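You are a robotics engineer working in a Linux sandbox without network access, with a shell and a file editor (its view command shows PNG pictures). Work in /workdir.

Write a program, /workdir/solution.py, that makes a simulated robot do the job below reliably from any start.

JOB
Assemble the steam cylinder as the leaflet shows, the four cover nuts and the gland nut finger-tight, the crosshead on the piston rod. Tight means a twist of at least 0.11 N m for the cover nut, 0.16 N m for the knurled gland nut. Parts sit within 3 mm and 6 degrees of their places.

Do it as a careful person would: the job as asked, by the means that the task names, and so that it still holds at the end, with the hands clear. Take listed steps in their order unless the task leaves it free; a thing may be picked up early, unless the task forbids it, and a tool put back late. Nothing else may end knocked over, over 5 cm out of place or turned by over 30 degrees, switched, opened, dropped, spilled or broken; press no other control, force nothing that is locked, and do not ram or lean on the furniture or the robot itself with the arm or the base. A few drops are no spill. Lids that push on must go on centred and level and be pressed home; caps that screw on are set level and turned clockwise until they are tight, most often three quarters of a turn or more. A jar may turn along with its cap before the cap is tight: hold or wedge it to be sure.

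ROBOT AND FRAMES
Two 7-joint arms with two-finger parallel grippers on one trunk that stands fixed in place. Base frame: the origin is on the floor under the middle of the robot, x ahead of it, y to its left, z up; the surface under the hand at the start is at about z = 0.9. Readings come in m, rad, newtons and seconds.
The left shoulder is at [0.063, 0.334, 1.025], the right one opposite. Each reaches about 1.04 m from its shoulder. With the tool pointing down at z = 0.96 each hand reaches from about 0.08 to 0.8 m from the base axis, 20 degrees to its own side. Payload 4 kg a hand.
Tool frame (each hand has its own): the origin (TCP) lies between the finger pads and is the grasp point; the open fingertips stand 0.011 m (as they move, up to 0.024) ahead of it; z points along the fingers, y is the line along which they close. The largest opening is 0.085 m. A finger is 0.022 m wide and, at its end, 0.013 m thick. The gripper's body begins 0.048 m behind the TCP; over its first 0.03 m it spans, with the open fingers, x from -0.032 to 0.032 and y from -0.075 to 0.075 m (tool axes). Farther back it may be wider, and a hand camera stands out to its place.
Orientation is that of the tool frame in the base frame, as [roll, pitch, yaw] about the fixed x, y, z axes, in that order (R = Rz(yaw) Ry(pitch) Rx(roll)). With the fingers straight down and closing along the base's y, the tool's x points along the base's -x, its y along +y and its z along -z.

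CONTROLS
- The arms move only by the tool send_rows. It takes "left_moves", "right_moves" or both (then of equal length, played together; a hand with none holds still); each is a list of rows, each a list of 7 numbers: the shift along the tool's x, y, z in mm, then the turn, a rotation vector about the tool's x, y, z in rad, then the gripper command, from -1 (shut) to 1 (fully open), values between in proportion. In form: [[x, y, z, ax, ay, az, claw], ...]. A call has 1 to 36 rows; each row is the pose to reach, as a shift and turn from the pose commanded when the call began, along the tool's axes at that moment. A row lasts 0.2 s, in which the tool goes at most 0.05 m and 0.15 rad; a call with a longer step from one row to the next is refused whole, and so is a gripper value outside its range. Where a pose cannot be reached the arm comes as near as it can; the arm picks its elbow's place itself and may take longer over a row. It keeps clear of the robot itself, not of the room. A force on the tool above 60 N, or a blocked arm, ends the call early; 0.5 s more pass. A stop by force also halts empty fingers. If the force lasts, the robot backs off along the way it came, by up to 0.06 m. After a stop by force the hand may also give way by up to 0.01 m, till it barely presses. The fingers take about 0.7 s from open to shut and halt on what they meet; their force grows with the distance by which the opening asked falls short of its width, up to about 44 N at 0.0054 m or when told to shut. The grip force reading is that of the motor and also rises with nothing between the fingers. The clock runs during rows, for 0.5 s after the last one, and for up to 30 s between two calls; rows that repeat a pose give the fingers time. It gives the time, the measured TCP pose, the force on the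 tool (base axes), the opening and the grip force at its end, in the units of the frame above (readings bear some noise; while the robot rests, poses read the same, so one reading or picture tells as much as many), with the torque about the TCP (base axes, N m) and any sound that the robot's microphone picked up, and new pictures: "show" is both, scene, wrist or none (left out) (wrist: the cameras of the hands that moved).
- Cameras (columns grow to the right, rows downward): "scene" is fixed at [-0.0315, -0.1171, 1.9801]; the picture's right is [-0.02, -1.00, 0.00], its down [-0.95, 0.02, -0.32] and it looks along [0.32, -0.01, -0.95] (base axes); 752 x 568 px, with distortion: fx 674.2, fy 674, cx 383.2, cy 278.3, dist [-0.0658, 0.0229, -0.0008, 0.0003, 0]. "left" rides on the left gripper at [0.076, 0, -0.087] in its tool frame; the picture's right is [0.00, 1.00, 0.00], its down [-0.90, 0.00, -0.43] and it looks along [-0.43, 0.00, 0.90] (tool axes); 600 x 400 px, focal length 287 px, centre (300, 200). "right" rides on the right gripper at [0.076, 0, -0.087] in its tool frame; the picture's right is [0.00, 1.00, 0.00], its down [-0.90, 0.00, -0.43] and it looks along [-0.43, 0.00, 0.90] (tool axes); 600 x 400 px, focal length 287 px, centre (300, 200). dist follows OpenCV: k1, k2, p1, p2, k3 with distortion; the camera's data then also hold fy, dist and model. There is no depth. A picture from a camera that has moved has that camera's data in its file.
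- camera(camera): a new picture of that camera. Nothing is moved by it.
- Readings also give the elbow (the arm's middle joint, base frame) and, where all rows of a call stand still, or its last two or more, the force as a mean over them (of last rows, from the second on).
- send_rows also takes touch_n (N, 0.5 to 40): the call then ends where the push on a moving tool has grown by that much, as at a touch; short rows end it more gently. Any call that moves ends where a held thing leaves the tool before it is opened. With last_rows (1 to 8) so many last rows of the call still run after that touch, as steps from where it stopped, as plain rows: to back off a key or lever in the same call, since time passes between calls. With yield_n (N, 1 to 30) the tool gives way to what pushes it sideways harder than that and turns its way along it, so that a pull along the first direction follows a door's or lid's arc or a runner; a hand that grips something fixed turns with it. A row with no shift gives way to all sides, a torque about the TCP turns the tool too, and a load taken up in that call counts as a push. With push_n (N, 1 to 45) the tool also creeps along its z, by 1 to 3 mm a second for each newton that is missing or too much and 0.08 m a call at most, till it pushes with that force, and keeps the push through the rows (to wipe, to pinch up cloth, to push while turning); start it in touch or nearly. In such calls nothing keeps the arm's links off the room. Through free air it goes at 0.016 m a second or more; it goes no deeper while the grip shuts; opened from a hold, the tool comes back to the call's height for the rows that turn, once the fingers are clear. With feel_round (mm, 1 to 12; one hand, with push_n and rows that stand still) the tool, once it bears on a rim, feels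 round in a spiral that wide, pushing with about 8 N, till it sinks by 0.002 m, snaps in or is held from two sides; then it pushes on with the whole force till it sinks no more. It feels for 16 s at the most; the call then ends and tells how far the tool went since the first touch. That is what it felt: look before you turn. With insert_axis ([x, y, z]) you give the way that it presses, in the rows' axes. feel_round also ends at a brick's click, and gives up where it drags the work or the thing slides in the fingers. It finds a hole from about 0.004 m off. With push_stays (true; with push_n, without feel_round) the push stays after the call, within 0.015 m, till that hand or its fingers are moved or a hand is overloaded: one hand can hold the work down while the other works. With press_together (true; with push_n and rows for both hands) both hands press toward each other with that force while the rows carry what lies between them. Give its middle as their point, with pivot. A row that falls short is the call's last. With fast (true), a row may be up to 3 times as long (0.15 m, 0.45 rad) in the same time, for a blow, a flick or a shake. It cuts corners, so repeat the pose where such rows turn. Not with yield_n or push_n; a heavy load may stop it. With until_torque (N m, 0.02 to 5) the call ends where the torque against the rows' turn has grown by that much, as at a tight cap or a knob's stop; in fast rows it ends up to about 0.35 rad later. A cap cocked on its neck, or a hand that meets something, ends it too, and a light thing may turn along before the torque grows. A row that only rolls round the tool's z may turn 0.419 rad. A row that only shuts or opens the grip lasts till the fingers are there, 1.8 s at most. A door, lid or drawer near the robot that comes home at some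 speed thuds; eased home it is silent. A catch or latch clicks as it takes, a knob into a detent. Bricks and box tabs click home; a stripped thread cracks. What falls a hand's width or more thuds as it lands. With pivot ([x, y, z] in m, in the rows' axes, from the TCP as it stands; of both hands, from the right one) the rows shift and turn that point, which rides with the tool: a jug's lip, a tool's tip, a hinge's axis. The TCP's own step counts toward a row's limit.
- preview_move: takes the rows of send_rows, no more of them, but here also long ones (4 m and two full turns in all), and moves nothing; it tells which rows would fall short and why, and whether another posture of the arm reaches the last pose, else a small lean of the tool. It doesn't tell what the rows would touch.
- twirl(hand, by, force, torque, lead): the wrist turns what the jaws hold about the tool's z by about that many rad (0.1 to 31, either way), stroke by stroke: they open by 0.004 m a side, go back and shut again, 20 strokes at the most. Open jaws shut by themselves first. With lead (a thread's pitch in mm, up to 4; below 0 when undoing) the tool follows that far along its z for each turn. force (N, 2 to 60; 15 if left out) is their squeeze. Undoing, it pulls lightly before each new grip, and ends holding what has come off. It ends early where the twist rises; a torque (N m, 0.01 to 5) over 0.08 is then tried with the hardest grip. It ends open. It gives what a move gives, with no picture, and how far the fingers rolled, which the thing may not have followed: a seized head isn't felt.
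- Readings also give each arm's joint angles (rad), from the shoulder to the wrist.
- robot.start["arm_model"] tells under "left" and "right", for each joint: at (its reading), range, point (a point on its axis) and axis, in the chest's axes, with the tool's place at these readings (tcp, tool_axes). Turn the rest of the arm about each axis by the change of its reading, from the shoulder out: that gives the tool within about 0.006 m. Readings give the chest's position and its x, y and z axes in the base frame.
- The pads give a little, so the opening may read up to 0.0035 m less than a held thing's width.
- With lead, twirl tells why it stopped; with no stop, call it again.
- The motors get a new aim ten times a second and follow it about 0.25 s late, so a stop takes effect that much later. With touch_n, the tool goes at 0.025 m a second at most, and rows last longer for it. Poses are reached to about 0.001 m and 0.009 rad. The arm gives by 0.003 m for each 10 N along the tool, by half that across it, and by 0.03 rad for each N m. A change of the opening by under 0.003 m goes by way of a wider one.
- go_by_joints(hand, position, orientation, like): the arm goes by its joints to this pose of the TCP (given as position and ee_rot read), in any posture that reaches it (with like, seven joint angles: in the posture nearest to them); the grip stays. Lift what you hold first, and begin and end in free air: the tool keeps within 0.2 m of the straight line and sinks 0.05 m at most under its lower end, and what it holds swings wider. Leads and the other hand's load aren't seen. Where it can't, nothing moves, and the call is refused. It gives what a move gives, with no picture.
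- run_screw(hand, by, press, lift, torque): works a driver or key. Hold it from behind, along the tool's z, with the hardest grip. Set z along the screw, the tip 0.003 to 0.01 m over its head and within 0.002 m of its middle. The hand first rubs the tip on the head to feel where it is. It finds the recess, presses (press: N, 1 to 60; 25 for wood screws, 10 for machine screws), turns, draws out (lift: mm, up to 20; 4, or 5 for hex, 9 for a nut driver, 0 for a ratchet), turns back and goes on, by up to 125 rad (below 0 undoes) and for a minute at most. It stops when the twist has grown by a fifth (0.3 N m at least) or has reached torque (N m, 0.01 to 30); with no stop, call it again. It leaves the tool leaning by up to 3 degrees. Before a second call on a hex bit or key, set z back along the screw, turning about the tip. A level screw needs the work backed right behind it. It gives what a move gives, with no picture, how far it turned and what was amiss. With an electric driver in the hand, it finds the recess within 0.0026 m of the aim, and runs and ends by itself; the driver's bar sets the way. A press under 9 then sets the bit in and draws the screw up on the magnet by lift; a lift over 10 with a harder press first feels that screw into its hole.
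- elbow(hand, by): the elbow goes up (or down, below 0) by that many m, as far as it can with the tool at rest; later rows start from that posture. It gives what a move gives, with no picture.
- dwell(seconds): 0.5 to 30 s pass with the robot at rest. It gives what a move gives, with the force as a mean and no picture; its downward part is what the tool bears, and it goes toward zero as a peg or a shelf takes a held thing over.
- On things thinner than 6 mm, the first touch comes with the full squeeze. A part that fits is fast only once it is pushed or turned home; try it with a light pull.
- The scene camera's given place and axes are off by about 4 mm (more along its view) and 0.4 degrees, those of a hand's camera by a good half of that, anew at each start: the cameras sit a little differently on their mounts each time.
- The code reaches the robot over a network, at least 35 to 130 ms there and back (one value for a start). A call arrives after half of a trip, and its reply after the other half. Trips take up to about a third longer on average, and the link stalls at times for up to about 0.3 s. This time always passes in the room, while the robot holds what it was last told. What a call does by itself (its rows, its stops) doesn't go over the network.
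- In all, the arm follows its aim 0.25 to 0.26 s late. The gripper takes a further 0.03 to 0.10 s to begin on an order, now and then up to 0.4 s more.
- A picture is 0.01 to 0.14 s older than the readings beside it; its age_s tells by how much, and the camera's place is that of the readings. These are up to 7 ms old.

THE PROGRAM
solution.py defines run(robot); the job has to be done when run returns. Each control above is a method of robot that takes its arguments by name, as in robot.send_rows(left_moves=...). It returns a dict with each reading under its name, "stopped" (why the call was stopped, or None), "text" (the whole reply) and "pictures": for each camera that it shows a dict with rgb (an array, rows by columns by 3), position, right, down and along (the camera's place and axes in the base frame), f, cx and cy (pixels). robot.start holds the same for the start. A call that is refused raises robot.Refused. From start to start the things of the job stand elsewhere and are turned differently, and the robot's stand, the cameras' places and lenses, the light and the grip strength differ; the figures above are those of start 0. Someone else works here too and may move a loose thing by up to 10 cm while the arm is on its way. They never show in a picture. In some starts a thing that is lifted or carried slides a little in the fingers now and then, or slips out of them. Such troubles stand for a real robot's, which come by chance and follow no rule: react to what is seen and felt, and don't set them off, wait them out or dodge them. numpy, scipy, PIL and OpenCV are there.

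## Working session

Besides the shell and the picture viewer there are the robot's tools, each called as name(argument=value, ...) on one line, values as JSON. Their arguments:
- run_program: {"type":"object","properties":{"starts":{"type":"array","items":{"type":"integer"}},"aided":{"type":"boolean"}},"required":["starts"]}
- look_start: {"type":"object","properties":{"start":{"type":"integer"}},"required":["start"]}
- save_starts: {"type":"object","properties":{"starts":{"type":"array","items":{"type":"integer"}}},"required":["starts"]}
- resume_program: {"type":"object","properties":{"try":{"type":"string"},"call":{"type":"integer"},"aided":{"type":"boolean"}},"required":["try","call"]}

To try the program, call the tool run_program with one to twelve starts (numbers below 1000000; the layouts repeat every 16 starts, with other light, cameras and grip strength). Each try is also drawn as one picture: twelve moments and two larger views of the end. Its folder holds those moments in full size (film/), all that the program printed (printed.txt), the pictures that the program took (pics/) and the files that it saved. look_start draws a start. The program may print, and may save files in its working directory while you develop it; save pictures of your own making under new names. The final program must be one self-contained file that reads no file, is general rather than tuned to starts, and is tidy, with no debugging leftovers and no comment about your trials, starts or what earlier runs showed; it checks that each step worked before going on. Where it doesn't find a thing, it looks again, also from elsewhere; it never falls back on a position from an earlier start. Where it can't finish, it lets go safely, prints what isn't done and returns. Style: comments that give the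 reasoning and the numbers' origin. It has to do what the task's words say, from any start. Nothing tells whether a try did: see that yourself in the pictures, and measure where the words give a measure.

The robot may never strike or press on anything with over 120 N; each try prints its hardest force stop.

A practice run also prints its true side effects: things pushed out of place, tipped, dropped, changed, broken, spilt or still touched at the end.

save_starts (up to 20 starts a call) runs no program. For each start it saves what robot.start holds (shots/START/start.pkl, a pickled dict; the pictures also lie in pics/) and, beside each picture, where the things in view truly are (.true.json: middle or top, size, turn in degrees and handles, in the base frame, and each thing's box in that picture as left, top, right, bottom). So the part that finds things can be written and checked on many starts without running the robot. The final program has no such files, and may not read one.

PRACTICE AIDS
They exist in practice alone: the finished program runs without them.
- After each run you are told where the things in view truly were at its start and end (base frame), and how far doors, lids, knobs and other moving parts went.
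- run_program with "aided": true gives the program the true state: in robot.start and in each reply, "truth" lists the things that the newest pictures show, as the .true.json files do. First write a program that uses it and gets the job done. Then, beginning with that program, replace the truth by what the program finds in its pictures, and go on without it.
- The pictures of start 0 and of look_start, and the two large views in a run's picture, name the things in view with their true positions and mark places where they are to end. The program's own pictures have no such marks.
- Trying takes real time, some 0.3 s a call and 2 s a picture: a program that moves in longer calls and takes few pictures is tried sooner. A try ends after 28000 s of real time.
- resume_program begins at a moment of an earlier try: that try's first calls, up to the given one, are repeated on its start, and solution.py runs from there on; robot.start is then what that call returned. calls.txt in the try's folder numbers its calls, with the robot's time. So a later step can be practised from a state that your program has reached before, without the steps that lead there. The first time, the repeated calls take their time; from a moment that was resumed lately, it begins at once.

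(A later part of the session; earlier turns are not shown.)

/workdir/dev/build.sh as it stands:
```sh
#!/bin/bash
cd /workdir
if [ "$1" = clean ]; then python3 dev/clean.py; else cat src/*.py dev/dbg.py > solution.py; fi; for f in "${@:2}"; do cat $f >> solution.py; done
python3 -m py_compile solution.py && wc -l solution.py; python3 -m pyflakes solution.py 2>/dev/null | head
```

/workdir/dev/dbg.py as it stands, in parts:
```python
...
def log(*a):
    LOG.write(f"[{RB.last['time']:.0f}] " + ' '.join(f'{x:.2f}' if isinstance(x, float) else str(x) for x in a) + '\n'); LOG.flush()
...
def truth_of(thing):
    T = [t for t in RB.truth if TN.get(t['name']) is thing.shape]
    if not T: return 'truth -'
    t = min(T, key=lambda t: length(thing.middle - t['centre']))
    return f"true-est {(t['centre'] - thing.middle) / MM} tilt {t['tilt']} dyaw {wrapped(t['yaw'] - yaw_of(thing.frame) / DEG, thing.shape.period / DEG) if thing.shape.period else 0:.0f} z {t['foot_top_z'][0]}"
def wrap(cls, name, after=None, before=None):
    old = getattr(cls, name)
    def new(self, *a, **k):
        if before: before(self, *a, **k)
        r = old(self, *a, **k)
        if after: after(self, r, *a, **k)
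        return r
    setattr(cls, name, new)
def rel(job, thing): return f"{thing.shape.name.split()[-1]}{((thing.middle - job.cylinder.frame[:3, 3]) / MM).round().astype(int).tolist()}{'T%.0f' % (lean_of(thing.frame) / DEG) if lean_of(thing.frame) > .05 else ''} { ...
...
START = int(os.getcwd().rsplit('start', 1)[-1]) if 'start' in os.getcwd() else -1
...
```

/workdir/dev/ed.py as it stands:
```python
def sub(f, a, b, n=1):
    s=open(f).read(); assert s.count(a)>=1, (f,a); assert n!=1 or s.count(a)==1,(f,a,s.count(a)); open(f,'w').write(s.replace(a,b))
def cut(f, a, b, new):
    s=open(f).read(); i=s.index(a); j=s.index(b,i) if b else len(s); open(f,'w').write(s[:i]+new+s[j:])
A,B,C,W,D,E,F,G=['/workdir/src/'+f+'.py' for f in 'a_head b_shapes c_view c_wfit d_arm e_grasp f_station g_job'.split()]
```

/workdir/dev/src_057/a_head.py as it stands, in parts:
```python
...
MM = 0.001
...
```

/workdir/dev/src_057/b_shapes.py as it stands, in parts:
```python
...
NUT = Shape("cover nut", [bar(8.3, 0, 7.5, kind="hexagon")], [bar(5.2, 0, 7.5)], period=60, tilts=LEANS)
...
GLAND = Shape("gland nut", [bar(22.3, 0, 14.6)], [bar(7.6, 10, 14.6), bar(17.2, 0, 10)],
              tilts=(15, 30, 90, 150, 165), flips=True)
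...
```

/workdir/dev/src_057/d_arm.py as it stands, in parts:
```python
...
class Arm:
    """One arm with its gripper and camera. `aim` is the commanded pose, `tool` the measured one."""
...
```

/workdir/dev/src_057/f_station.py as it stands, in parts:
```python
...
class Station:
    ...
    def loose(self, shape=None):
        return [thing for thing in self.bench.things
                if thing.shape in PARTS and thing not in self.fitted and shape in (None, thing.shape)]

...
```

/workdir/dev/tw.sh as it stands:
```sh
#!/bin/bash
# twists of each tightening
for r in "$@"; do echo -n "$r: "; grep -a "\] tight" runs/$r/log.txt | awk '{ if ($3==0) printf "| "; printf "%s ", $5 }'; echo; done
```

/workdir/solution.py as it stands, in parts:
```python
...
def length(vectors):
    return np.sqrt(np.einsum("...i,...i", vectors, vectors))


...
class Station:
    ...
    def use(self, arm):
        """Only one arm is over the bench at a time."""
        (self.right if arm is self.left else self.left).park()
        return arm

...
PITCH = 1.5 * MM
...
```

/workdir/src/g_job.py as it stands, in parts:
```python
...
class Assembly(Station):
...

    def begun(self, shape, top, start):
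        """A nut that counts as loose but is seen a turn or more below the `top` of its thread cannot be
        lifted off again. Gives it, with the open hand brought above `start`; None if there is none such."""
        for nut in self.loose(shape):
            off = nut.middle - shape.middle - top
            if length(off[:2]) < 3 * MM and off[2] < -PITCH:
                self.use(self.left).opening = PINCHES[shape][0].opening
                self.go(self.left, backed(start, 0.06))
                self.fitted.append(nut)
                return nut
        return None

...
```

```bash
cd /workdir; cat > dev/inj.py <<'E'

# ---- fault injection (development only): pretend that the grip width reads wrong while screwing
import inspect
_grip, SEEN = Arm.grip, {}
def grip(self, opening):
    _grip(self, opening)
    f = inspect.currentframe().f_back
    if f.f_code.co_name == 'screw' and opening < f.f_locals['width'] and START != 707:
        L = f.f_locals; job, k, nut = L['self'], L['_'], L['nut']
        n = 5 if nut.shape is GLAND else sum(p.shape is NUT for p in job.fitted)
        if SEEN.setdefault(n, nut) is nut and k >= SEEN.get(('k', n), 0):
            SEEN['k', n] = k
            m = n if n == 5 else (n + START) % 4
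            fake = {0: k == 16, 1: k >= 9, 2: k >= 17, 3: k >= 4, 5: k >= (3, 5, 1)[START % 3]}[m]
            if fake:
                log('FAKE', n, k, self.width / MM); self.width = 0.01
                if L['misses'] == 3: SEEN[n] = None
Arm.grip = grip
wrap(Assembly, 'begun', lambda j, r, shape, top, start: log('begun', None if r is None else ((r.middle - shape.middle - top) / MM, r.score, truth_of(r)), 'loose', [rel(j, p) for p in j.loose(shape)]))
E
dev/build.sh clean; dev/build.sh dbg dev/inj.py
```

```text
unused: ['run']
attrs never read: set()
2125 lines; >110: 0 >100: 170
2124 solution.py
2267 solution.py
```

run_program(starts=[707,608,609,610,611], aided=true)

```text
start 707: the program ran to its end; ended at 1350 s after 779 calls; force stops 0; side effects: none; picture: runs/059_start707/film.png
truly, at the start (base frame, m): piston with rod middle [0.654, 0.279, 0.972], turned 107.0 degrees; copper gasket middle [0.411, 0.36, 0.915], turned -90.0 degrees; back cover middle [0.52, 0.538, 0.922], turned 75.0 degrees; neck bush middle [0.39, 0.126, 0.904], turned 162.0 degrees; packing ring middle [0.386, 0.213, 0.904], turned -58.0 degrees; packing ring middle [0.39, 0.01, 0.912], turned -38.0 degrees; crosshead middle [0.36, -0.236, 0.927], turned -153.0 degrees; cover nut middle [0.403, -0.079, 0.912], turned -176.0 degrees; cover nut middle [0.599, 0.073, 0.904], turned -40.0 degrees; cover nut middle [0.476, -0.125, 0.904], turned 2.0 degrees; cover nut middle [0.501, 0.07, 0.904], turned -126.0 degrees; knurled gland nut middle [0.424, -0.198, 0.908], turned -90.0 degrees; cylinder leaflet middle [0.602, -0.18, 1.033], turned -90.0 degrees; second fitting bench drawer middle [0.518, -0.123, 0.777], slid to 0.0 (shut 0.0, open 0.445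)
truly, at the end (base frame, m): copper gasket middle [0.506, 0.18, 1.001], turned -91.0 degrees; back cover middle [0.506, 0.181, 1.02], turned 0.0 degrees; crosshead middle [0.506, 0.181, 1.078], turned -90.0 degrees; cover nut middle [0.471, 0.215, 1.017], turned 147.0 degrees; cover nut middle [0.471, 0.145, 1.017], turned 61.0 degrees; cover nut middle [0.541, 0.145, 1.017], turned 148.0 degrees; cover nut middle [0.541, 0.215, 1.017], turned -60.0 degrees; knurled gland nut middle [0.506, 0.181, 1.041], turned 133.0 degrees; vice jaw middle [0.311, 0.62, 0.97], slid to 0.0 (shut 0.0, open 0.08); vice screw bar middle [0.236, 0.62, 0.946], turned to 0.0 degrees (shut 0.0, open 200.0); chip brush middle [0.486, -0.56, 0.908], turned 5.0 degrees; safety goggles middle [0.436, -0.82, 0.937], turned -80.0 degrees
truly, parts that move: second fitting bench drawer slides from 0 (shut) to 445 (open) mm: 0 at the start, 0 to 0 on the way, 0 at the end; vice jaw slides from 0 (shut) to 80 (open) mm: 0 at the start, 0 to 0 on the way, 0 at the end; left fitting bench drawer slides from 0 (shut) to 445 (open) mm: 0 at the start, 0 to 0 on the way, 0 at the end; vice screw bar turns from 0 (shut) to 200 (open) degrees: 0 at the start, 0 to 0 on the way, 0 at the end
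[79] done: finding the things
[169] done: gasket
[209] done: piston
[265] done: room round the cylinder
[311] done: back cover
[477] done: cover nut 1
[490] trying again: the left arm was stopped on its way: stopped in row 5 (left hand): the held thing left the tool; the commanded pose is now the measured one
[723] done: cover nut 2
[880] done: cover nut 3
[1083] done: cover nut 4
[1123] done: neck bush
[1160] done: packing ring 1
[1191] done: packing ring 2
[1302] done: gland nut
[1342] done: crosshead

start 608: the program ran to its end; ended at 1599 s after 938 calls; force stops 0; side effects: none; picture: runs/059_start608/film.png
truly, at the start (base frame, m): piston with rod middle [0.52, -0.01, 0.972], turned 79.0 degrees; copper gasket middle [0.308, 0.263, 0.915], turned -93.0 degrees; back cover middle [0.509, 0.263, 0.922], turned 39.0 degrees; neck bush middle [0.303, -0.117, 0.912], turned 125.0 degrees; packing ring middle [0.529, 0.057, 0.904], turned 37.0 degrees; packing ring middle [0.423, 0.0, 0.911], turned 14.0 degrees; crosshead middle [0.36, -0.299, 0.927], turned -66.0 degrees; cover nut middle [0.28, 0.039, 0.904], turned 175.0 degrees; cover nut middle [0.287, -0.216, 0.912], turned -142.0 degrees; cover nut middle [0.276, -0.452, 0.904], turned 173.0 degrees; cover nut middle [0.269, 0.114, 0.904], turned 29.0 degrees; knurled gland nut middle [0.335, -0.395, 0.908], turned 69.0 degrees; cylinder leaflet middle [0.502, -0.28, 1.033], turned -90.0 degrees
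truly, at the end (base frame, m): copper gasket middle [0.406, 0.08, 1.001], turned -90.0 degrees; back cover middle [0.406, 0.079, 1.02], turned 0.0 degrees; crosshead middle [0.406, 0.08, 1.078], turned 90.0 degrees; cover nut middle [0.441, 0.115, 1.017], turned 58.0 degrees; cover nut middle [0.371, 0.115, 1.017], turned 144.0 degrees; cover nut middle [0.441, 0.045, 1.017], turned -156.0 degrees; cover nut middle [0.371, 0.045, 1.017], turned 177.0 degrees; knurled gland nut middle [0.406, 0.079, 1.041], turned -83.0 degrees; vice jaw middle [0.211, 0.52, 0.97], slid to 0.0 (shut 0.0, open 0.08); vice screw bar middle [0.136, 0.52, 0.946], turned to 0.0 degrees (shut 0.0, open 200.0); chip brush middle [0.386, -0.66, 0.908], turned 5.0 degrees
truly, parts that move: vice jaw slides from 0 (shut) to 80 (open) mm: 0 at the start, 0 to 0 on the way, 0 at the end; vice screw bar turns from 0 (shut) to 200 (open) degrees: 0 at the start, 0 to 0 on the way, 0 at the end; second fitting bench drawer slides from 0 (shut) to 445 (open) mm: 0 at the start, 0 to 0 on the way, 0 at the end; left fitting bench drawer slides from 0 (shut) to 445 (open) mm: 0 at the start, 0 to 0 on the way, 0 at the end
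[89] done: finding the things
[161] done: gasket
[207] done: piston
[235] done: room round the cylinder
[274] done: back cover
[377] trying again: the cover nut has not come tight
[494] done: cover nut 1
[663] trying again: the cover nut has not come tight
[728] done: cover nut 2
[804] trying again: the cover nut has not come tight
[946] done: cover nut 3
[1177] done: cover nut 4
[1216] done: neck bush
[1245] done: packing ring 1
[1274] done: packing ring 2
[1388] trying again: the gland nut has not come tight
[1495] done: gland nut
[1592] done: crosshead

start 609: the program ran to its end; ended at 1583 s after 940 calls; force stops 0; side effects: none; picture: runs/059_start609/film.png
truly, at the start (base frame, m): piston with rod middle [0.539, 0.337, 0.972], turned -7.0 degrees; copper gasket middle [0.261, 0.41, 0.915], turned -90.0 degrees; back cover middle [0.472, 0.562, 0.922], turned -148.0 degrees; neck bush middle [0.372, 0.127, 0.904], turned 166.0 degrees; packing ring middle [0.491, 0.151, 0.904], turned -44.0 degrees; packing ring middle [0.481, 0.203, 0.904], turned 169.0 degrees; cover nut middle [0.326, -0.01, 0.904], turned 100.0 degrees; cover nut middle [0.307, 0.045, 0.912], turned -120.0 degrees; cover nut middle [0.242, 0.235, 0.904], turned -115.0 degrees; cover nut middle [0.268, -0.081, 0.912], turned 121.0 degrees; cylinder leaflet middle [0.452, -0.13, 1.033], turned -90.0 degrees; rubber stamp middle [0.636, -0.07, 0.939], turned -90.0 degrees; ink pad middle [0.636, 0.06, 0.908], turned -90.0 degrees; job card middle [0.636, 0.23, 0.9], turned -84.0 degrees; ear defenders middle [0.796, 0.21, 1.318], turned 90.0 degrees
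truly, at the end (base frame, m): copper gasket middle [0.356, 0.23, 1.001], turned -180.0 degrees; back cover middle [0.356, 0.231, 1.02], turned -180.0 degrees; crosshead middle [0.356, 0.23, 1.078], turned 90.0 degrees; cover nut middle [0.321, 0.265, 1.017], turned -94.0 degrees; cover nut middle [0.321, 0.195, 1.017], turned -78.0 degrees; cover nut middle [0.391, 0.265, 1.017], turned 59.0 degrees; cover nut middle [0.391, 0.195, 1.017], turned 148.0 degrees; knurled gland nut middle [0.356, 0.231, 1.041], turned -159.0 degrees; vice jaw middle [0.161, 0.67, 0.97], slid to 0.0 (shut 0.0, open 0.08); vice screw bar middle [0.086, 0.67, 0.946], turned to 0.0 degrees (shut 0.0, open 200.0); chip brush middle [0.336, -0.51, 0.908], turned 5.0 degrees; safety goggles middle [0.286, -0.77, 0.937], turned -80.0 degrees; bench grinder wheels middle [0.536, -0.77, 1.025], turned to 0.0 degrees (shut 0.0, open 180.0)
truly, parts that move: bench grinder wheels turns from 0 (shut) to 180 (open) degrees: 0 at the start, 0 to 0 on the way, 0 at the end; vice jaw slides from 0 (shut) to 80 (open) mm: 0 at the start, 0 to 0 on the way, 0 at the end; vice screw bar turns from 0 (shut) to 200 (open) degrees: 0 at the start, 0 to 0 on the way, 0 at the end
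[95] done: finding the things
[165] done: gasket
[207] done: piston
[264] done: room round the cylinder
[311] done: back cover
[475] trying again: the cover nut has not come tight
[548] done: cover nut 1
[625] trying again: the cover nut has not come tight
[783] done: cover nut 2
[798] trying again: the cover nut is not where it was
[985] done: cover nut 3
[1090] trying again: the cover nut has not come tight
[1209] done: cover nut 4
[1244] done: neck bush
[1275] done: packing ring 1
[1315] done: packing ring 2
[1408] trying again: the gland nut has not come tight
[1492] done: gland nut
[1574] done: crosshead

start 610: the program ran to its end; ended at 1840 s after 1002 calls; force stops 0; side effects: none; picture: runs/059_start610/film.png
truly, at the start (base frame, m): piston with rod middle [0.489, 0.339, 0.972], turned -61.0 degrees; copper gasket middle [0.261, 0.41, 0.915], turned -90.0 degrees; back cover middle [0.472, 0.594, 0.922], turned -6.0 degrees; neck bush middle [0.305, -0.206, 0.904], turned -103.0 degrees; packing ring middle [0.209, 0.218, 0.904], turned 24.0 degrees; packing ring middle [0.321, -0.151, 0.904], turned 133.0 degrees; crosshead middle [0.338, 0.048, 0.926], turned -1.0 degrees; cover nut middle [0.207, 0.138, 0.904], turned 96.0 degrees; cover nut middle [0.264, -0.083, 0.912], turned 154.0 degrees; cover nut middle [0.369, 0.149, 0.909], turned -84.0 degrees; cover nut middle [0.204, -0.274, 0.904], turned 114.0 degrees; knurled gland nut middle [0.251, -0.181, 0.908], turned -94.0 degrees; cylinder leaflet middle [0.456, -0.132, 1.033], turned -91.0 degrees; rubber stamp middle [0.636, -0.07, 0.939], turned -90.0 degrees; ink pad middle [0.636, 0.06, 0.908], turned -90.0 degrees; job card middle [0.636, 0.23, 0.9], turned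 -84.0 degrees
truly, at the end (base frame, m): copper gasket middle [0.357, 0.23, 1.001], turned -180.0 degrees; back cover middle [0.357, 0.229, 1.02], turned -90.0 degrees; crosshead middle [0.357, 0.23, 1.078], turned 90.0 degrees; cover nut middle [0.321, 0.195, 1.017], turned 120.0 degrees; cover nut middle [0.321, 0.265, 1.017], turned 142.0 degrees; cover nut middle [0.391, 0.265, 1.017], turned 115.0 degrees; cover nut middle [0.391, 0.195, 1.017], turned -95.0 degrees; knurled gland nut middle [0.357, 0.229, 1.041], turned 99.0 degrees; vice jaw middle [0.161, 0.67, 0.97], slid to 0.0 (shut 0.0, open 0.08); vice screw bar middle [0.086, 0.67, 0.946], turned to 0.0 degrees (shut 0.0, open 200.0); chip brush middle [0.336, -0.51, 0.908], turned 5.0 degrees; safety goggles middle [0.286, -0.77, 0.937], turned -80.0 degrees
truly, parts that move: left fitting bench drawer slides from 0 (shut) to 445 (open) mm: 0 at the start, 0 to 0 on the way, 0 at the end; bench grinder wheels turns from 0 (shut) to 180 (open) degrees: 0 at the start, 0 to 0 on the way, 0 at the end; vice jaw slides from 0 (shut) to 80 (open) mm: 0 at the start, 0 to 0 on the way, 0 at the end; vice screw bar turns from 0 (shut) to 200 (open) degrees: 0 at the start, 0 to 0 on the way, 0 at the end; bench lamp switch slides from 0 (shut) to 2 (open) mm: -0 at the start, -0 to -0 on the way, -0 at the end
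[92] done: finding the things
[174] done: gasket
[232] done: piston
[253] trying again: the fingers shut to 0 mm on the cover nut
[322] done: room round the cylinder
[379] done: back cover
[449] trying again: the cover nut has not come tight
[598] done: cover nut 1
[791] done: cover nut 2
[906] trying again: the cover nut has not come tight
[1035] done: cover nut 3
[1262] trying again: the cover nut has not come tight
[1322] done: cover nut 4
[1358] done: neck bush
[1392] done: packing ring 1
[1428] done: packing ring 2
[1441] trying again: the gland nut has slipped out of the fingers
[1514] trying again: the gland nut has slipped out of the fingers
[1701] trying again: the gland nut has not come tight
[1760] done: gland nut
[1834] done: crosshead

start 611: the program ran to its end; ended at 1514 s after 907 calls; force stops 0; side effects: none; picture: runs/059_start611/film.png
truly, at the start (base frame, m): piston with rod middle [0.654, 0.279, 0.972], turned 107.0 degrees; copper gasket middle [0.411, 0.36, 0.915], turned -90.0 degrees; back cover middle [0.52, 0.538, 0.922], turned 75.0 degrees; neck bush middle [0.39, 0.126, 0.904], turned 162.0 degrees; packing ring middle [0.386, 0.213, 0.904], turned -58.0 degrees; packing ring middle [0.39, 0.01, 0.912], turned -38.0 degrees; crosshead middle [0.36, -0.236, 0.927], turned -153.0 degrees; cover nut middle [0.403, -0.079, 0.912], turned -176.0 degrees; cover nut middle [0.599, 0.073, 0.904], turned -40.0 degrees; cover nut middle [0.476, -0.125, 0.904], turned 2.0 degrees; cover nut middle [0.501, 0.07, 0.904], turned -126.0 degrees; knurled gland nut middle [0.424, -0.198, 0.908], turned -90.0 degrees; cylinder leaflet middle [0.602, -0.18, 1.033], turned -90.0 degrees; second fitting bench drawer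 middle [0.518, -0.123, 0.777], slid to 0.0 (shut 0.0, open 0.445)
truly, at the end (base frame, m): copper gasket middle [0.505, 0.18, 1.001], turned -91.0 degrees; back cover middle [0.506, 0.179, 1.02], turned 0.0 degrees; crosshead middle [0.506, 0.179, 1.078], turned -90.0 degrees; cover nut middle [0.471, 0.215, 1.017], turned 147.0 degrees; cover nut middle [0.471, 0.145, 1.017], turned 0.0 degrees; cover nut middle [0.541, 0.145, 1.017], turned -156.0 degrees; knurled gland nut middle [0.506, 0.179, 1.041], turned -39.0 degrees; vice jaw middle [0.311, 0.62, 0.97], slid to 0.0 (shut 0.0, open 0.08); vice screw bar middle [0.236, 0.62, 0.946], turned to 0.0 degrees (shut 0.0, open 200.0); chip brush middle [0.486, -0.56, 0.908], turned 5.0 degrees; safety goggles middle [0.436, -0.82, 0.937], turned -80.0 degrees
truly, parts that move: second fitting bench drawer slides from 0 (shut) to 445 (open) mm: 0 at the start, 0 to 0 on the way, 0 at the end; vice jaw slides from 0 (shut) to 80 (open) mm: 0 at the start, 0 to 0 on the way, 0 at the end; left fitting bench drawer slides from 0 (shut) to 445 (open) mm: 0 at the start, 0 to 0 on the way, 0 at the end; vice screw bar turns from 0 (shut) to 200 (open) degrees: 0 at the start, 0 to 0 on the way, 0 at the end
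[78] done: finding the things
[149] done: gasket
[199] done: piston
[260] done: room round the cylinder
[312] done: back cover
[478] done: cover nut 1
[575] trying again: the cover nut has not come tight
[692] done: cover nut 2
[839] trying again: the cover nut has not come tight
[915] done: cover nut 3
[1026] trying again: the cover nut has not come tight
[1192] done: cover nut 4
[1226] done: neck bush
[1258] done: packing ring 1
[1292] done: packing ring 2
[1353] trying again: the gland nut has not come tight
[1464] done: gland nut
[1508] done: crosshead
```

```bash
cd /workdir; for s in 707 608 609 610 611; do echo == $s; grep -E "begun \(|begun None loose \[\]|TROUBLE|seated (cover nut|.*gland)| miss " runs/059_start$s/log.txt | grep -v " miss .* w 10.00" | cut -c1-230; done; dev/tw.sh runs/059*
```

```text
== 707
[490] TROUBLE the left arm was stopped on its way: stopped in row 5 (left hand): the held thing left the tool; the commanded pose is now the measured one pic 47 call 261
== 608
[377] TROUBLE the cover nut has not come tight pic 39 call 210
[410] begun (array([-0.1,  0.1, -4.2]), np.float64(0.6096800852235452), 'true-est [-0.5  0.5 -0.6] tilt 0 dyaw 0 z 1.017') loose ['nut[-130, -531, 4] 0.71', 'nut[-137, 34, 4] 0.71', 'nut[-119, -295, 12] 0.67']
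[663] TROUBLE the cover nut has not come tight pic 47 call 387
[697] begun (array([ 0. ,  0.2, -8.3]), np.float64(0.6169027345598234), 'true-est [ 0.2  1.1 -0.3] tilt 0 dyaw -0 z 1.013') loose ['nut[-130, -531, 4] 0.71', 'nut[-119, -295, 12] 0.67']
[804] TROUBLE the cover nut has not come tight pic 55 call 482
[835] begun (array([-0.3,  0.1, -1.7]), np.float64(0.655975987770072), 'true-est [ 0.4  0.5 -0. ] tilt 0 dyaw -0 z 1.02') loose ['nut[-130, -531, 4] 0.71']
[1388] TROUBLE the gland nut has not come tight pic 83 call 839
[1424] begun (array([-0.5, -0.7, -1.8]), np.float64(0.7097998264952717), 'true-est [0.3 0.6 1.5] tilt 0 dyaw 0 z 1.038') loose []
== 609
[475] TROUBLE the cover nut has not come tight pic 44 call 283
[510] begun (array([ 0.4,  0. , -8.7]), np.float64(0.5857509389350455), 'true-est [-0.2  0.2 -0. ] tilt 0 dyaw -1 z 1.013') loose ['nut[-29, -240, 4] 0.63', 'nut[-48, -185, 12] 0.61', 'nut[-87, -311, 12] 0.58']
[625] TROUBLE the cover nut has not come tight pic 52 call 376
[656] begun (array([-0.1, -0. , -2.1]), np.float64(0.6345873700077036), 'true-est [0.9 1.  0.5] tilt 0 dyaw -0 z 1.02') loose ['nut[-29, -240, 4] 0.63', 'nut[-87, -311, 12] 0.58']
[797] TROUBLE the cover nut is not where it was pic 58 call 467
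[1090] TROUBLE the cover nut has not come tight pic 70 call 668
[1122] begun (array([ 0. ,  0.2, -4.2]), np.float64(0.6013793854433447), 'true-est [ 0.1  0.8 -0.4] tilt 0 dyaw -0 z 1.017') loose []
[1408] TROUBLE the gland nut has not come tight pic 90 call 855
[1443] begun (array([ 0.2,  1. , -4.4]), np.float64(0.7184547858981876), 'true-est [0.3 0.7 1.2] tilt 0 dyaw 0 z 1.035') loose []
== 610
[251] TROUBLE the fingers shut to 0 mm on the cover nut pic 29 call 113
[449] TROUBLE the cover nut has not come tight pic 45 call 217
[480] begun (array([ 0. ,  0.1, -1.8]), np.float64(0.6280149967113344), 'true-est [-0.9 -1.2  0. ] tilt 0 dyaw 0 z 1.02') loose ['nut[-93, -313, 12] 0.72', 'nut[-154, -504, 4] 0.71', 'nut[-149, -92, 4] 0.67']
[906] TROUBLE the cover nut has not come tight pic 57 call 494
[941] begun (array([-0.2, -0.1, -3.3]), np.float64(0.5612531441002448), 'true-est [ 0.  -1.  -1.4] tilt 0 dyaw -1 z 1.017') loose ['nut[-154, -504, 4] 0.71']
[1262] TROUBLE the cover nut has not come tight pic 67 call 697
[1293] begun (array([ 0.1,  0. , -8.6]), np.float64(0.5790311922237996), 'true-est [-1.  -0.4 -0. ] tilt 0 dyaw -1 z 1.013') loose []
[1441] TROUBLE the gland nut has slipped out of the fingers pic 86 call 808
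[1514] TROUBLE the gland nut has slipped out of the fingers pic 93 call 838
[1701] TROUBLE the gland nut has not come tight pic 101 call 927
[1735] begun (array([ 0.7, -0.5, -6.4]), np.float64(0.7128699053179809), 'true-est [-0.2 -1.2  1.2] tilt 0 dyaw 0 z 1.033') loose []
== 611
[575] TROUBLE the cover nut has not come tight pic 46 call 332
[609] begun (array([-0.1,  0. , -3.4]), np.float64(0.5743642628455967), 'true-est [ 0.6  1.2 -1.3] tilt 0 dyaw 0 z 1.017') loose ['nut[-30, -306, 4] 0.62', 'nut[-103, -259, 12] 0.58']
[839] TROUBLE the cover nut has not come tight pic 54 call 501
[871] begun (array([ 0.1,  0.1, -8.5]), np.float64(0.5971007138815402), 'true-est [ 0.4  0.4 -0.2] tilt 0 dyaw -1 z 1.013') loose ['nut[-30, -306, 4] 0.62']
[1026] TROUBLE the cover nut has not come tight pic 64 call 617
[1073] TROUBLE the left arm was stopped on its way: stopped in row 14 (left hand): the held thing left the tool; the commanded pose is now the measured one pic 71 call 637
[1073] TROUBLE the cover nut has slipped out of the fingers pic 71 call 637
[1192] seated cover nut 0.67 [0.1 0.1 0.6] 0.61 true-est [-0.2  1.3  0.2] tilt 0 dyaw 2 z 1.013
[1353] TROUBLE the gland nut has not come tight pic 89 call 828
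[1389] begun (array([ 0.2, -0.6, -1.5]), np.float64(0.7145790585581471), 'true-est [0.  0.5 1.3] tilt 0 dyaw 0 z 1.038') loose []
runs/059_start608: 
runs/059_start609: 
runs/059_start610: 
runs/059_start611: 
runs/059_start707: grep: runs/runs/059_start608/log.txt: No such file or directory
grep: runs/runs/059_start609/log.txt: No such file or directory
grep: runs/runs/059_start610/log.txt: No such file or directory
grep: runs/runs/059_start611/log.txt: No such file or directory
grep: runs/runs/059_start707/log.txt: No such file or directory
```

```bash
cd /workdir; grep " stroke " runs/059_start707/log.txt | awk '{print $1,$3,$4,$5,$6,$7,$(NF-4),$(NF-2)}' | awk 'NR%2==1' | column -c 200
```

```text
bash: column: command not found
```

```bash
cd /workdir; dev/tw.sh 059_start707 059_start608 059_start609 059_start610 059_start611;  grep " stroke " runs/059_start707/log.txt | awk '{printf "%s %s %s (%s %s %s) w%s | ", $1,$3,substr($4,1,1),$5,$6,$7,$(NF-4)} NR%4==0{print ""}'; echo; sed -n '/\[1026\] TROUBLE/,/\[1100\]/p' runs/059_start611/log.txt | cut -c1-250 | head -30
```

```text
059_start707: | 0.22 0.21 0.23 | 0.25 0.24 0.26 | 0.25 0.30 | 0.15 0.24 0.21 | 0.16 0.20 0.20 0.24 0.27 
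059_start608: | 0.15 0.25 0.36 | 0.21 0.27 0.33 | 0.15 0.28 0.32 | 0.21 0.30 0.30 | 0.23 0.28 0.30 
059_start609: | 0.25 0.23 0.26 | 0.17 0.20 0.30 | 0.10 0.22 0.24 | 0.18 0.27 0.30 | 0.15 0.22 0.26 0.27 
059_start610: | 0.17 0.20 0.26 | 0.25 0.32 | 0.21 0.20 0.34 | 0.24 0.21 0.30 | 0.26 0.27 0.27 
059_start611: | 0.26 0.32 | 0.16 0.21 0.26 | 0.21 0.28 0.23 | 0.22 0.20 0.26 | 0.23 0.23 0.34 
[344] 0 T (-1.58 0.54 0.44) w16.70 | [351] 1 T (-1.06 0.16 0.14) w16.90 | [357] 2 T (-1.16 0.13 0.74) w16.70 | [364] 3 T (-1.36 0.49 0.24) w16.60 | 
[370] 4 T (-0.90 0.31 1.04) w16.80 | [377] 5 T (-1.49 0.97 0.74) w16.90 | [384] 6 T (-1.47 0.88 0.54) w17.00 | [390] 7 T (-1.38 0.18 0.44) w16.70 | 
[398] 8 T (-1.12 0.35 0.34) w16.70 | [404] 9 T (-1.14 0.45 -0.16) w17.00 | [411] 10 T (-1.14 0.45 0.64) w16.70 | [418] 11 T (-1.11 -0.06 0.24) w16.70 | 
[424] 12 T (-1.28 0.20 0.44) w16.60 | [431] 13 T (-1.06 0.16 0.34) w16.70 | [438] 14 T (-1.09 0.26 0.34) w16.80 | [445] 15 T (-1.14 0.45 0.04) w16.90 | 
[452] 16 T (-1.24 0.42 0.74) w16.70 | [459] 17 T (-1.06 0.16 0.54) w16.60 | [465] 18 F (0.13 -0.04 0.14) w17.40 | [593] 0 T (-1.19 0.58 -0.74) w16.90 | 
[600] 1 T (-0.72 -0.02 -0.54) w16.60 | [607] 2 T (-1.09 0.60 -0.64) w16.60 | [614] 3 T (-1.26 0.45 -0.54) w16.80 | [621] 4 T (-1.19 0.58 0.06) w16.80 | 
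[628] 5 T (-1.04 -0.00 -0.24) w16.90 | [634] 6 T (-1.19 0.16 0.06) w16.70 | [641] 7 T (-0.84 0.05 -0.54) w16.90 | [647] 8 T (-1.06 0.09 -0.54) w16.80 | 
[654] 9 T (-1.29 0.55 -0.64) w16.60 | [660] 10 T (-1.49 0.91 -0.14) w16.80 | [666] 11 T (-0.91 -0.07 -0.64) w16.90 | [673] 12 T (-1.09 0.19 -0.44) w16.80 | 
[679] 13 T (-1.29 0.55 -0.84) w16.80 | [686] 14 T (-1.10 0.60 0.06) w17.30 | [693] 15 T (-1.13 -0.03 -0.64) w16.80 | [699] 16 T (-1.31 0.65 0.06) w16.80 | 
[706] 17 T (-1.16 0.07 -0.34) w17.40 | [711] 18 F (1.02 0.03 -0.43) w17.40 | [754] 0 T (0.28 -0.12 -0.17) w16.80 | [762] 1 T (-0.14 0.29 -0.07) w17.00 | 
[768] 2 T (-0.22 0.58 -0.07) w16.60 | [774] 3 T (-0.27 0.77 0.53) w16.60 | [781] 4 T (-0.22 0.58 0.63) w16.50 | [787] 5 T (0.08 0.24 0.23) w16.80 | 
[793] 6 T (0.05 0.34 0.33) w16.60 | [800] 7 T (-0.05 0.72 0.73) w16.60 | [806] 8 T (0.05 0.34 0.23) w16.50 | [813] 9 T (-0.02 0.63 0.43) w16.70 | 
[819] 10 T (0.03 0.43 0.23) w17.10 | [826] 11 T (0.13 0.05 -0.07) w16.90 | [832] 12 T (0.03 0.43 0.43) w16.70 | [838] 13 T (-0.34 0.65 -0.07) w16.60 | 
[845] 14 T (-0.12 0.60 0.03) w16.90 | [851] 15 T (0.12 0.46 0.23) w16.80 | [858] 16 T (0.26 -0.02 0.23) w16.80 | [864] 17 T (-0.09 0.09 -0.17) w16.80 | 
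[869] 18 F (-0.42 0.94 0.23) w17.20 | [955] 0 T (-0.10 0.57 0.57) w16.60 | [962] 1 T (-0.19 0.54 0.17) w17.00 | [969] 2 T (-0.37 1.22 -0.23) w16.70 | 
[975] 3 T (-0.39 0.91 0.07) w16.80 | [981] 4 T (-0.72 1.75 0.07) w16.80 | [988] 5 T (-0.59 1.26 0.27) w16.60 | [995] 6 T (-0.52 1.39 0.37) w16.90 | 
[1001] 7 T (-0.65 1.46 0.57) w16.90 | [1008] 8 T (-0.77 1.53 0.27) w17.00 | [1014] 9 T (-0.38 1.22 0.57) w16.80 | [1020] 10 T (-0.69 1.24 0.77) w16.60 | 
[1027] 11 T (-0.59 1.26 0.07) w16.90 | [1033] 12 T (-0.94 1.79 0.17) w16.60 | [1040] 13 T (-0.50 1.70 0.17) w17.00 | [1046] 14 T (-0.62 1.36 0.37) w17.10 | 
[1053] 15 T (-0.79 1.63 0.67) w16.90 | [1059] 16 T (-0.72 1.34 0.47) w16.70 | [1066] 17 T (-0.37 1.22 0.17) w16.80 | [1071] 18 F (-0.03 1.10 -0.13) w17.10 | 
[1231] 0 T (-0.08 0.36 0.80) w44.80 | [1243] 1 T (0.04 0.55 0.80) w44.70 | [1255] 2 T (0.28 -1.18 0.80) w44.90 | [1267] 3 T (-0.03 0.28 1.20) w44.60 | 
[1279] 4 T (0.36 -0.54 1.00) w44.60 | [1288] 5 F (0.74 0.75 0.10) w44.60 | 
[1026] TROUBLE the cover nut has not come tight pic 64 call 617
[1046] stock 68 nut[35, -35, 124] 0.64 missing [] UNSEEN [] GHOST []
[1046] begun None loose ['nut[35, -35, 124] 0.64']
[1046] take nut[35, -35, 124] 0.64 left cost 0.13 lean 2.68 cpu 96.30
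[1061] sight nut[36, -35, 124] 0.70 pic 69 moved 0.19 true-est [-0.4  1.2 -0.5] tilt 0 dyaw 1 z 1.02
[1064] sight nut[35, -35, 124] 0.63 pic 70 moved 0.40 true-est [-0.4  0.9 -0.5] tilt 0 dyaw -0 z 1.02
[1068] grip cover nut 0.57 pic 71 d [ 0.8  0.  -0. ] turn [ 0.  -0.  -0.2] true-est [-0.6  1.2 -0.5] tilt 0 dyaw -0 z 1.02 w 17.10
[1070]    call 636 send_rows left {'touch_n': 20} row 4 TOUCH F [-3.5  0.1  2.2] at [ 540.7  143.7 1049.4]
[1070] took True 16.60
[1073]    call 637 send_rows left {} row 14 the held thing left the tool F [ 0.6  0.9 -1.1] at [ 540.7  143.4 1061.1]
[1073] TROUBLE the left arm was stopped on its way: stopped in row 14 (left hand): the held thing left the tool; the commanded pose is now the measured one pic 71 call 637
[1073] TROUBLE the cover nut has slipped out of the fingers pic 71 call 637
[1085] stroke 0 True 0.23 -0.62 0.73 tq 0.02 F [0.6 1.6 0.9] w 19.20 g 11.60 roll 1.46
[1092] stroke 1 True 0.83 -1.29 1.13 tq 0.00 F [-0.5  1.9  0. ] w 19.10 g 11.80 roll 1.47
[1098] stroke 2 True 0.35 -0.28 0.33 tq 0.00 F [-1.4  0.5  1.7] w 19.30 g 12.20 roll 1.46
[1104] stroke 3 True 0.45 -0.66 0.93 tq -0.01 F [-1.5 -1.8 -0.8] w 19.00 g 11.50 roll 1.46
[1111] stroke 4 True 0.20 -0.11 0.53 tq 0.05 F [-1.9 -2.   2.3] w 19.40 g 29.90 roll 1.47
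[1118] stroke 5 True 0.23 -0.62 0.83 tq 0.03 F [-1.  -1.1  0.2] w 19.10 g 30.10 roll 1.46
[1125] stroke 6 True 0.40 -0.47 0.73 tq 0.02 F [-0.3 -0.6  0. ] w 18.80 g 30.10 roll 1.47
[1131] stroke 7 True 0.38 -0.37 0.83 tq -0.03 F [-1.7 -0.3  0.6] w 16.90 g 29.70 roll 1.46
[1138] stroke 8 True 0.38 -0.79 0.73 tq 0.04 F [-1.5 -0.8 -0.2] w 16.90 g 29.80 roll 1.46
[1145] stroke 9 True 0.55 -0.64 1.53 tq -0.04 F [-0.7  0.5  0.5] w 17.00 g 29.60 roll 1.46
[1152] stroke 10 True 0.65 -1.02 1.33 tq -0.01 F [-1.4  3.5 -0.2] w 16.80 g 29.80 roll 1.46
[1158] stroke 11 True 0.43 -0.57 1.03 tq -0.02 F [-2.  -2.2  0.1] w 16.60 g 30.30 roll 1.47
[1165] stroke 12 True 0.00 0.25 0.63 tq -0.03 F [-1.8 -0.8  0.8] w 16.70 g 29.80 roll 1.46
[1171]    call 699 send_rows left {'until_torque': 0.15} row 5 the torque grew by the amount asked F [-1.2 -0.6 -0.3] at [ 541.2  144.7 1039.9]
[1171] stroke 13 False 0.31 -0.91 0.43 tq -0.18 F [-1.2 -0.6 -0.3] w 17.10 g 29.70 roll 0.66
[1180] tight 0 -0.00 0.22 tq 0.22 F [-1.7  2.2 -0.6] w 16.90 g 30.10 roll -0.35
[1181] tight 1 -0.00 0.20 tq 0.20 F [-1.7  1.2  0.3] w 17.40 g 29.40 roll -0.30
[1182] tight 2 -0.00 0.26 tq 0.26 F [-2.4  2.1 -0.3] w 17.40 g 29.30 roll -0.25
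```

```bash
cd /workdir; python3 - <<'E'
exec(open('dev/ed.py').read())
cut(G,'    def begun(self','                self.use(self.left).opening','''    def begun(self, shape, top, start):
        """A nut that counts as loose but is seen below the `top` of its thread cannot be lifted off again.
        Gives it, with the open hand brought above `start`; None if there is none such."""
        for nut in self.loose(shape):
            off = nut.middle - shape.middle - top
            # Within a turn of the top it may be on its thread or only rest on it: try each by turns.
            if length(off[:2]) < 3 * MM and off[2] < (-PITCH if self.tries % 2 else PITCH):
''')
E
dev/build.sh clean; cp solution.py dev/sol_060.py; rm -rf dev/src_060; cp -r src dev/src_060; diff dev/sol_057.py solution.py
```

```text
unused: ['run']
attrs never read: set()
2126 lines; >110: 0 >100: 170
2125 solution.py
1810c1810
<     """The steps of the leaflet. Each finds its part in the left hand and leaves the hand clear."""
---
>     """The steps of the leaflet. Each fetches its part with the left hand and leaves the hand clear."""
1901a1902
>         self.fetch(GASKET)
1908a1910
>         self.fetch(PISTON)
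1914a1917
>         self.fetch(COVER)
1934,1937c1937,1941
<     def screw(self, nut, start, sweep, torque):
<         """Run the nut down in strokes of `sweep` from the tool pose `start`, tighten it, and lift
<         the hand clear. Gives how far it has gone down its thread."""
<         arm, width, turned = self.left, self.left.pinch.width, 0.0
---
>     def screw(self, nut, seat, start, sweep, torque):
>         """Run the nut down to the point `seat` in strokes of `sweep` from the tool pose `start`, tighten it,
>         and lift the hand clear. If it took fewer turns than its thread has, it must be seen to be down."""
>         arm, width, turned, misses = self.left, PINCHES[nut.shape][0].width, 0.0, 0
>         turns = (nut.middle - nut.shape.middle - seat)[2] / PITCH
1947c1951,1958
<                 break
---
>                 misses += 1
>                 if misses > 3:
>                     break
>                 # The pads may have slid off its low faces; the fingertips can spare 1.5 mm of their room.
>                 arm.grip(width + 8 * MM)
>                 start = backed(start, -0.5 * MM)
>                 arm.settle(start)
>                 continue
1958c1969
<                     nut.frame = pose(nut.frame[:3, 3], arm.aim[:3, :3] @ FINGERS_DOWN @ turn(np.pi / 2 * Z))
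---
>                     nut.frame = pose(seat, arm.aim[:3, :3] @ FINGERS_DOWN @ turn(np.pi / 2 * Z))
1960c1971,1973
<                     return PITCH * turned / (2 * np.pi)
---
>                     if turned / (2 * np.pi) < turns - 1:
>                         self.confirm(nut)
>                     return
1964c1977,1990
<         raise self.not_fitted(nut, "has not taken to its thread")
---
>         raise self.not_fitted(nut, "has not come tight")
> 
>     def begun(self, shape, top, start):
>         """A nut that counts as loose but is seen below the `top` of its thread cannot be lifted off again.
>         Gives it, with the open hand brought above `start`; None if there is none such."""
>         for nut in self.loose(shape):
>             off = nut.middle - shape.middle - top
>             # Within a turn of the top it may be on its thread or only rest on it: try each by turns.
>             if length(off[:2]) < 3 * MM and off[2] < (-PITCH if self.tries % 2 else PITCH):
>                 self.use(self.left).opening = PINCHES[shape][0].opening
>                 self.go(self.left, backed(start, 0.06))
>                 self.fitted.append(nut)
>                 return nut
>         return None
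1975,1979c2001,2008
<         seat = pose(self.place(*stud[:2], NUT_START), start[:3, :3] @ arm.held.frame[:3, :3])
<         self.slide_on(self.bring([seat], STUD_TOP), [STUD_TOP], 3, slack=2.5 * MM)
<         nut = self.let_go(shifted(seat, (COVER_TOP - NUT_START) * Z), 0.0)
<         if self.screw(nut, start, sweep, NUT_TWIST) < NUT_START - COVER_TOP - PITCH:
<             self.confirm(nut)
---
>         top = self.place(*stud[:2], NUT_START)
>         nut = self.begun(NUT, top, start)
>         if nut is None:
>             self.fetch(NUT)
>             seat = self.bring([pose(top, start[:3, :3] @ arm.held.frame[:3, :3])], STUD_TOP)
>             self.slide_on(seat, [STUD_TOP], 3, slack=2.5 * MM)
>             nut = self.let_go(seat, 0.0)
>         self.screw(nut, self.place(*stud[:2], COVER_TOP), start, sweep, NUT_TWIST)
1981c2010
<     def fit_packing(self):
---
>     def fit_packing(self, shape):
1983a2013
>         self.fetch(shape)
1993,1994c2023,2024
<                 if not self.missing(part.shape) and any(
<                         new not in known and new.score > CLEAR for new in self.loose(part.shape)):
---
>                 if not self.missing(shape) and any(
>                         new not in known and new.score > CLEAR for new in self.loose(shape)):
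1996c2026
<                     raise Trouble(f"the {part.shape.name} has fallen beside the rod")
---
>                     raise Trouble(f"the {shape.name} has fallen beside the rod")
2023,2028c2053,2060
<         start = arm.with_roll(around, -sweep / 2)
<         seat = pose(self.place(0, 0, GLAND_START), start[:3, :3] @ arm.held.frame[:3, :3])
<         self.slide_on(self.bring([seat], ROD_TOP), [ROD_TOP - 0.01], 4)
<         gland = self.let_go(shifted(seat, (GLAND_SEAT - GLAND_START) * Z), 0.0)
<         self.screw(gland, start, sweep, GLAND_TWIST)
<         self.confirm(gland)
---
>         start, top = arm.with_roll(around, -sweep / 2), self.place(0, 0, GLAND_START)
>         gland = self.begun(GLAND, top, start)
>         if gland is None:
>             self.fetch(GLAND)
>             seat = self.bring([pose(top, start[:3, :3] @ arm.held.frame[:3, :3])], ROD_TOP)
>             self.slide_on(seat, [ROD_TOP - 0.01], 4)
>             gland = self.let_go(seat, 0.0)
>         self.screw(gland, self.place(0, 0, GLAND_SEAT), start, sweep, GLAND_TWIST)
2031a2064
>         self.fetch(CROSSHEAD)
2054,2055c2087,2088
<     def attempt(self, shape, step):
<         """Fetch the part, if any, and do the step; what goes wrong is cleared up and tried again."""
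---
>     def attempt(self, step, *shape):
>         """Do the step; what goes wrong is cleared up and tried again."""
2061,2063c2094
<                 if shape:
<                     self.fetch(shape)
<                 return step()
---
>                 return step(*shape)
2082,2088c2113,2118
<     steps = ([("finding the things", None, job.survey),
<               ("gasket", GASKET, job.fit_gasket), ("piston", PISTON, job.fit_piston),
<               ("room round the cylinder", None, job.clear_surroundings), ("back cover", COVER, job.fit_cover)]
<              + [(f"cover nut {number}", NUT, job.fit_nut) for number in (1, 2, 3, 4)]
<              + [("neck bush", BUSH, job.fit_packing)]
<              + [(f"packing ring {number}", RING, job.fit_packing) for number in (1, 2)]
<              + [("gland nut", GLAND, job.fit_gland), ("crosshead", CROSSHEAD, job.fit_crosshead)])
---
>     steps = ([("finding the things", job.survey), ("gasket", job.fit_gasket), ("piston", job.fit_piston),
>               ("room round the cylinder", job.clear_surroundings), ("back cover", job.fit_cover)]
>              + [(f"cover nut {number}", job.fit_nut) for number in (1, 2, 3, 4)]
>              + [("neck bush", job.fit_packing, BUSH)]
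>              + [(f"packing ring {number}", job.fit_packing, RING) for number in (1, 2)]
>              + [("gland nut", job.fit_gland), ("crosshead", job.fit_crosshead)])
```

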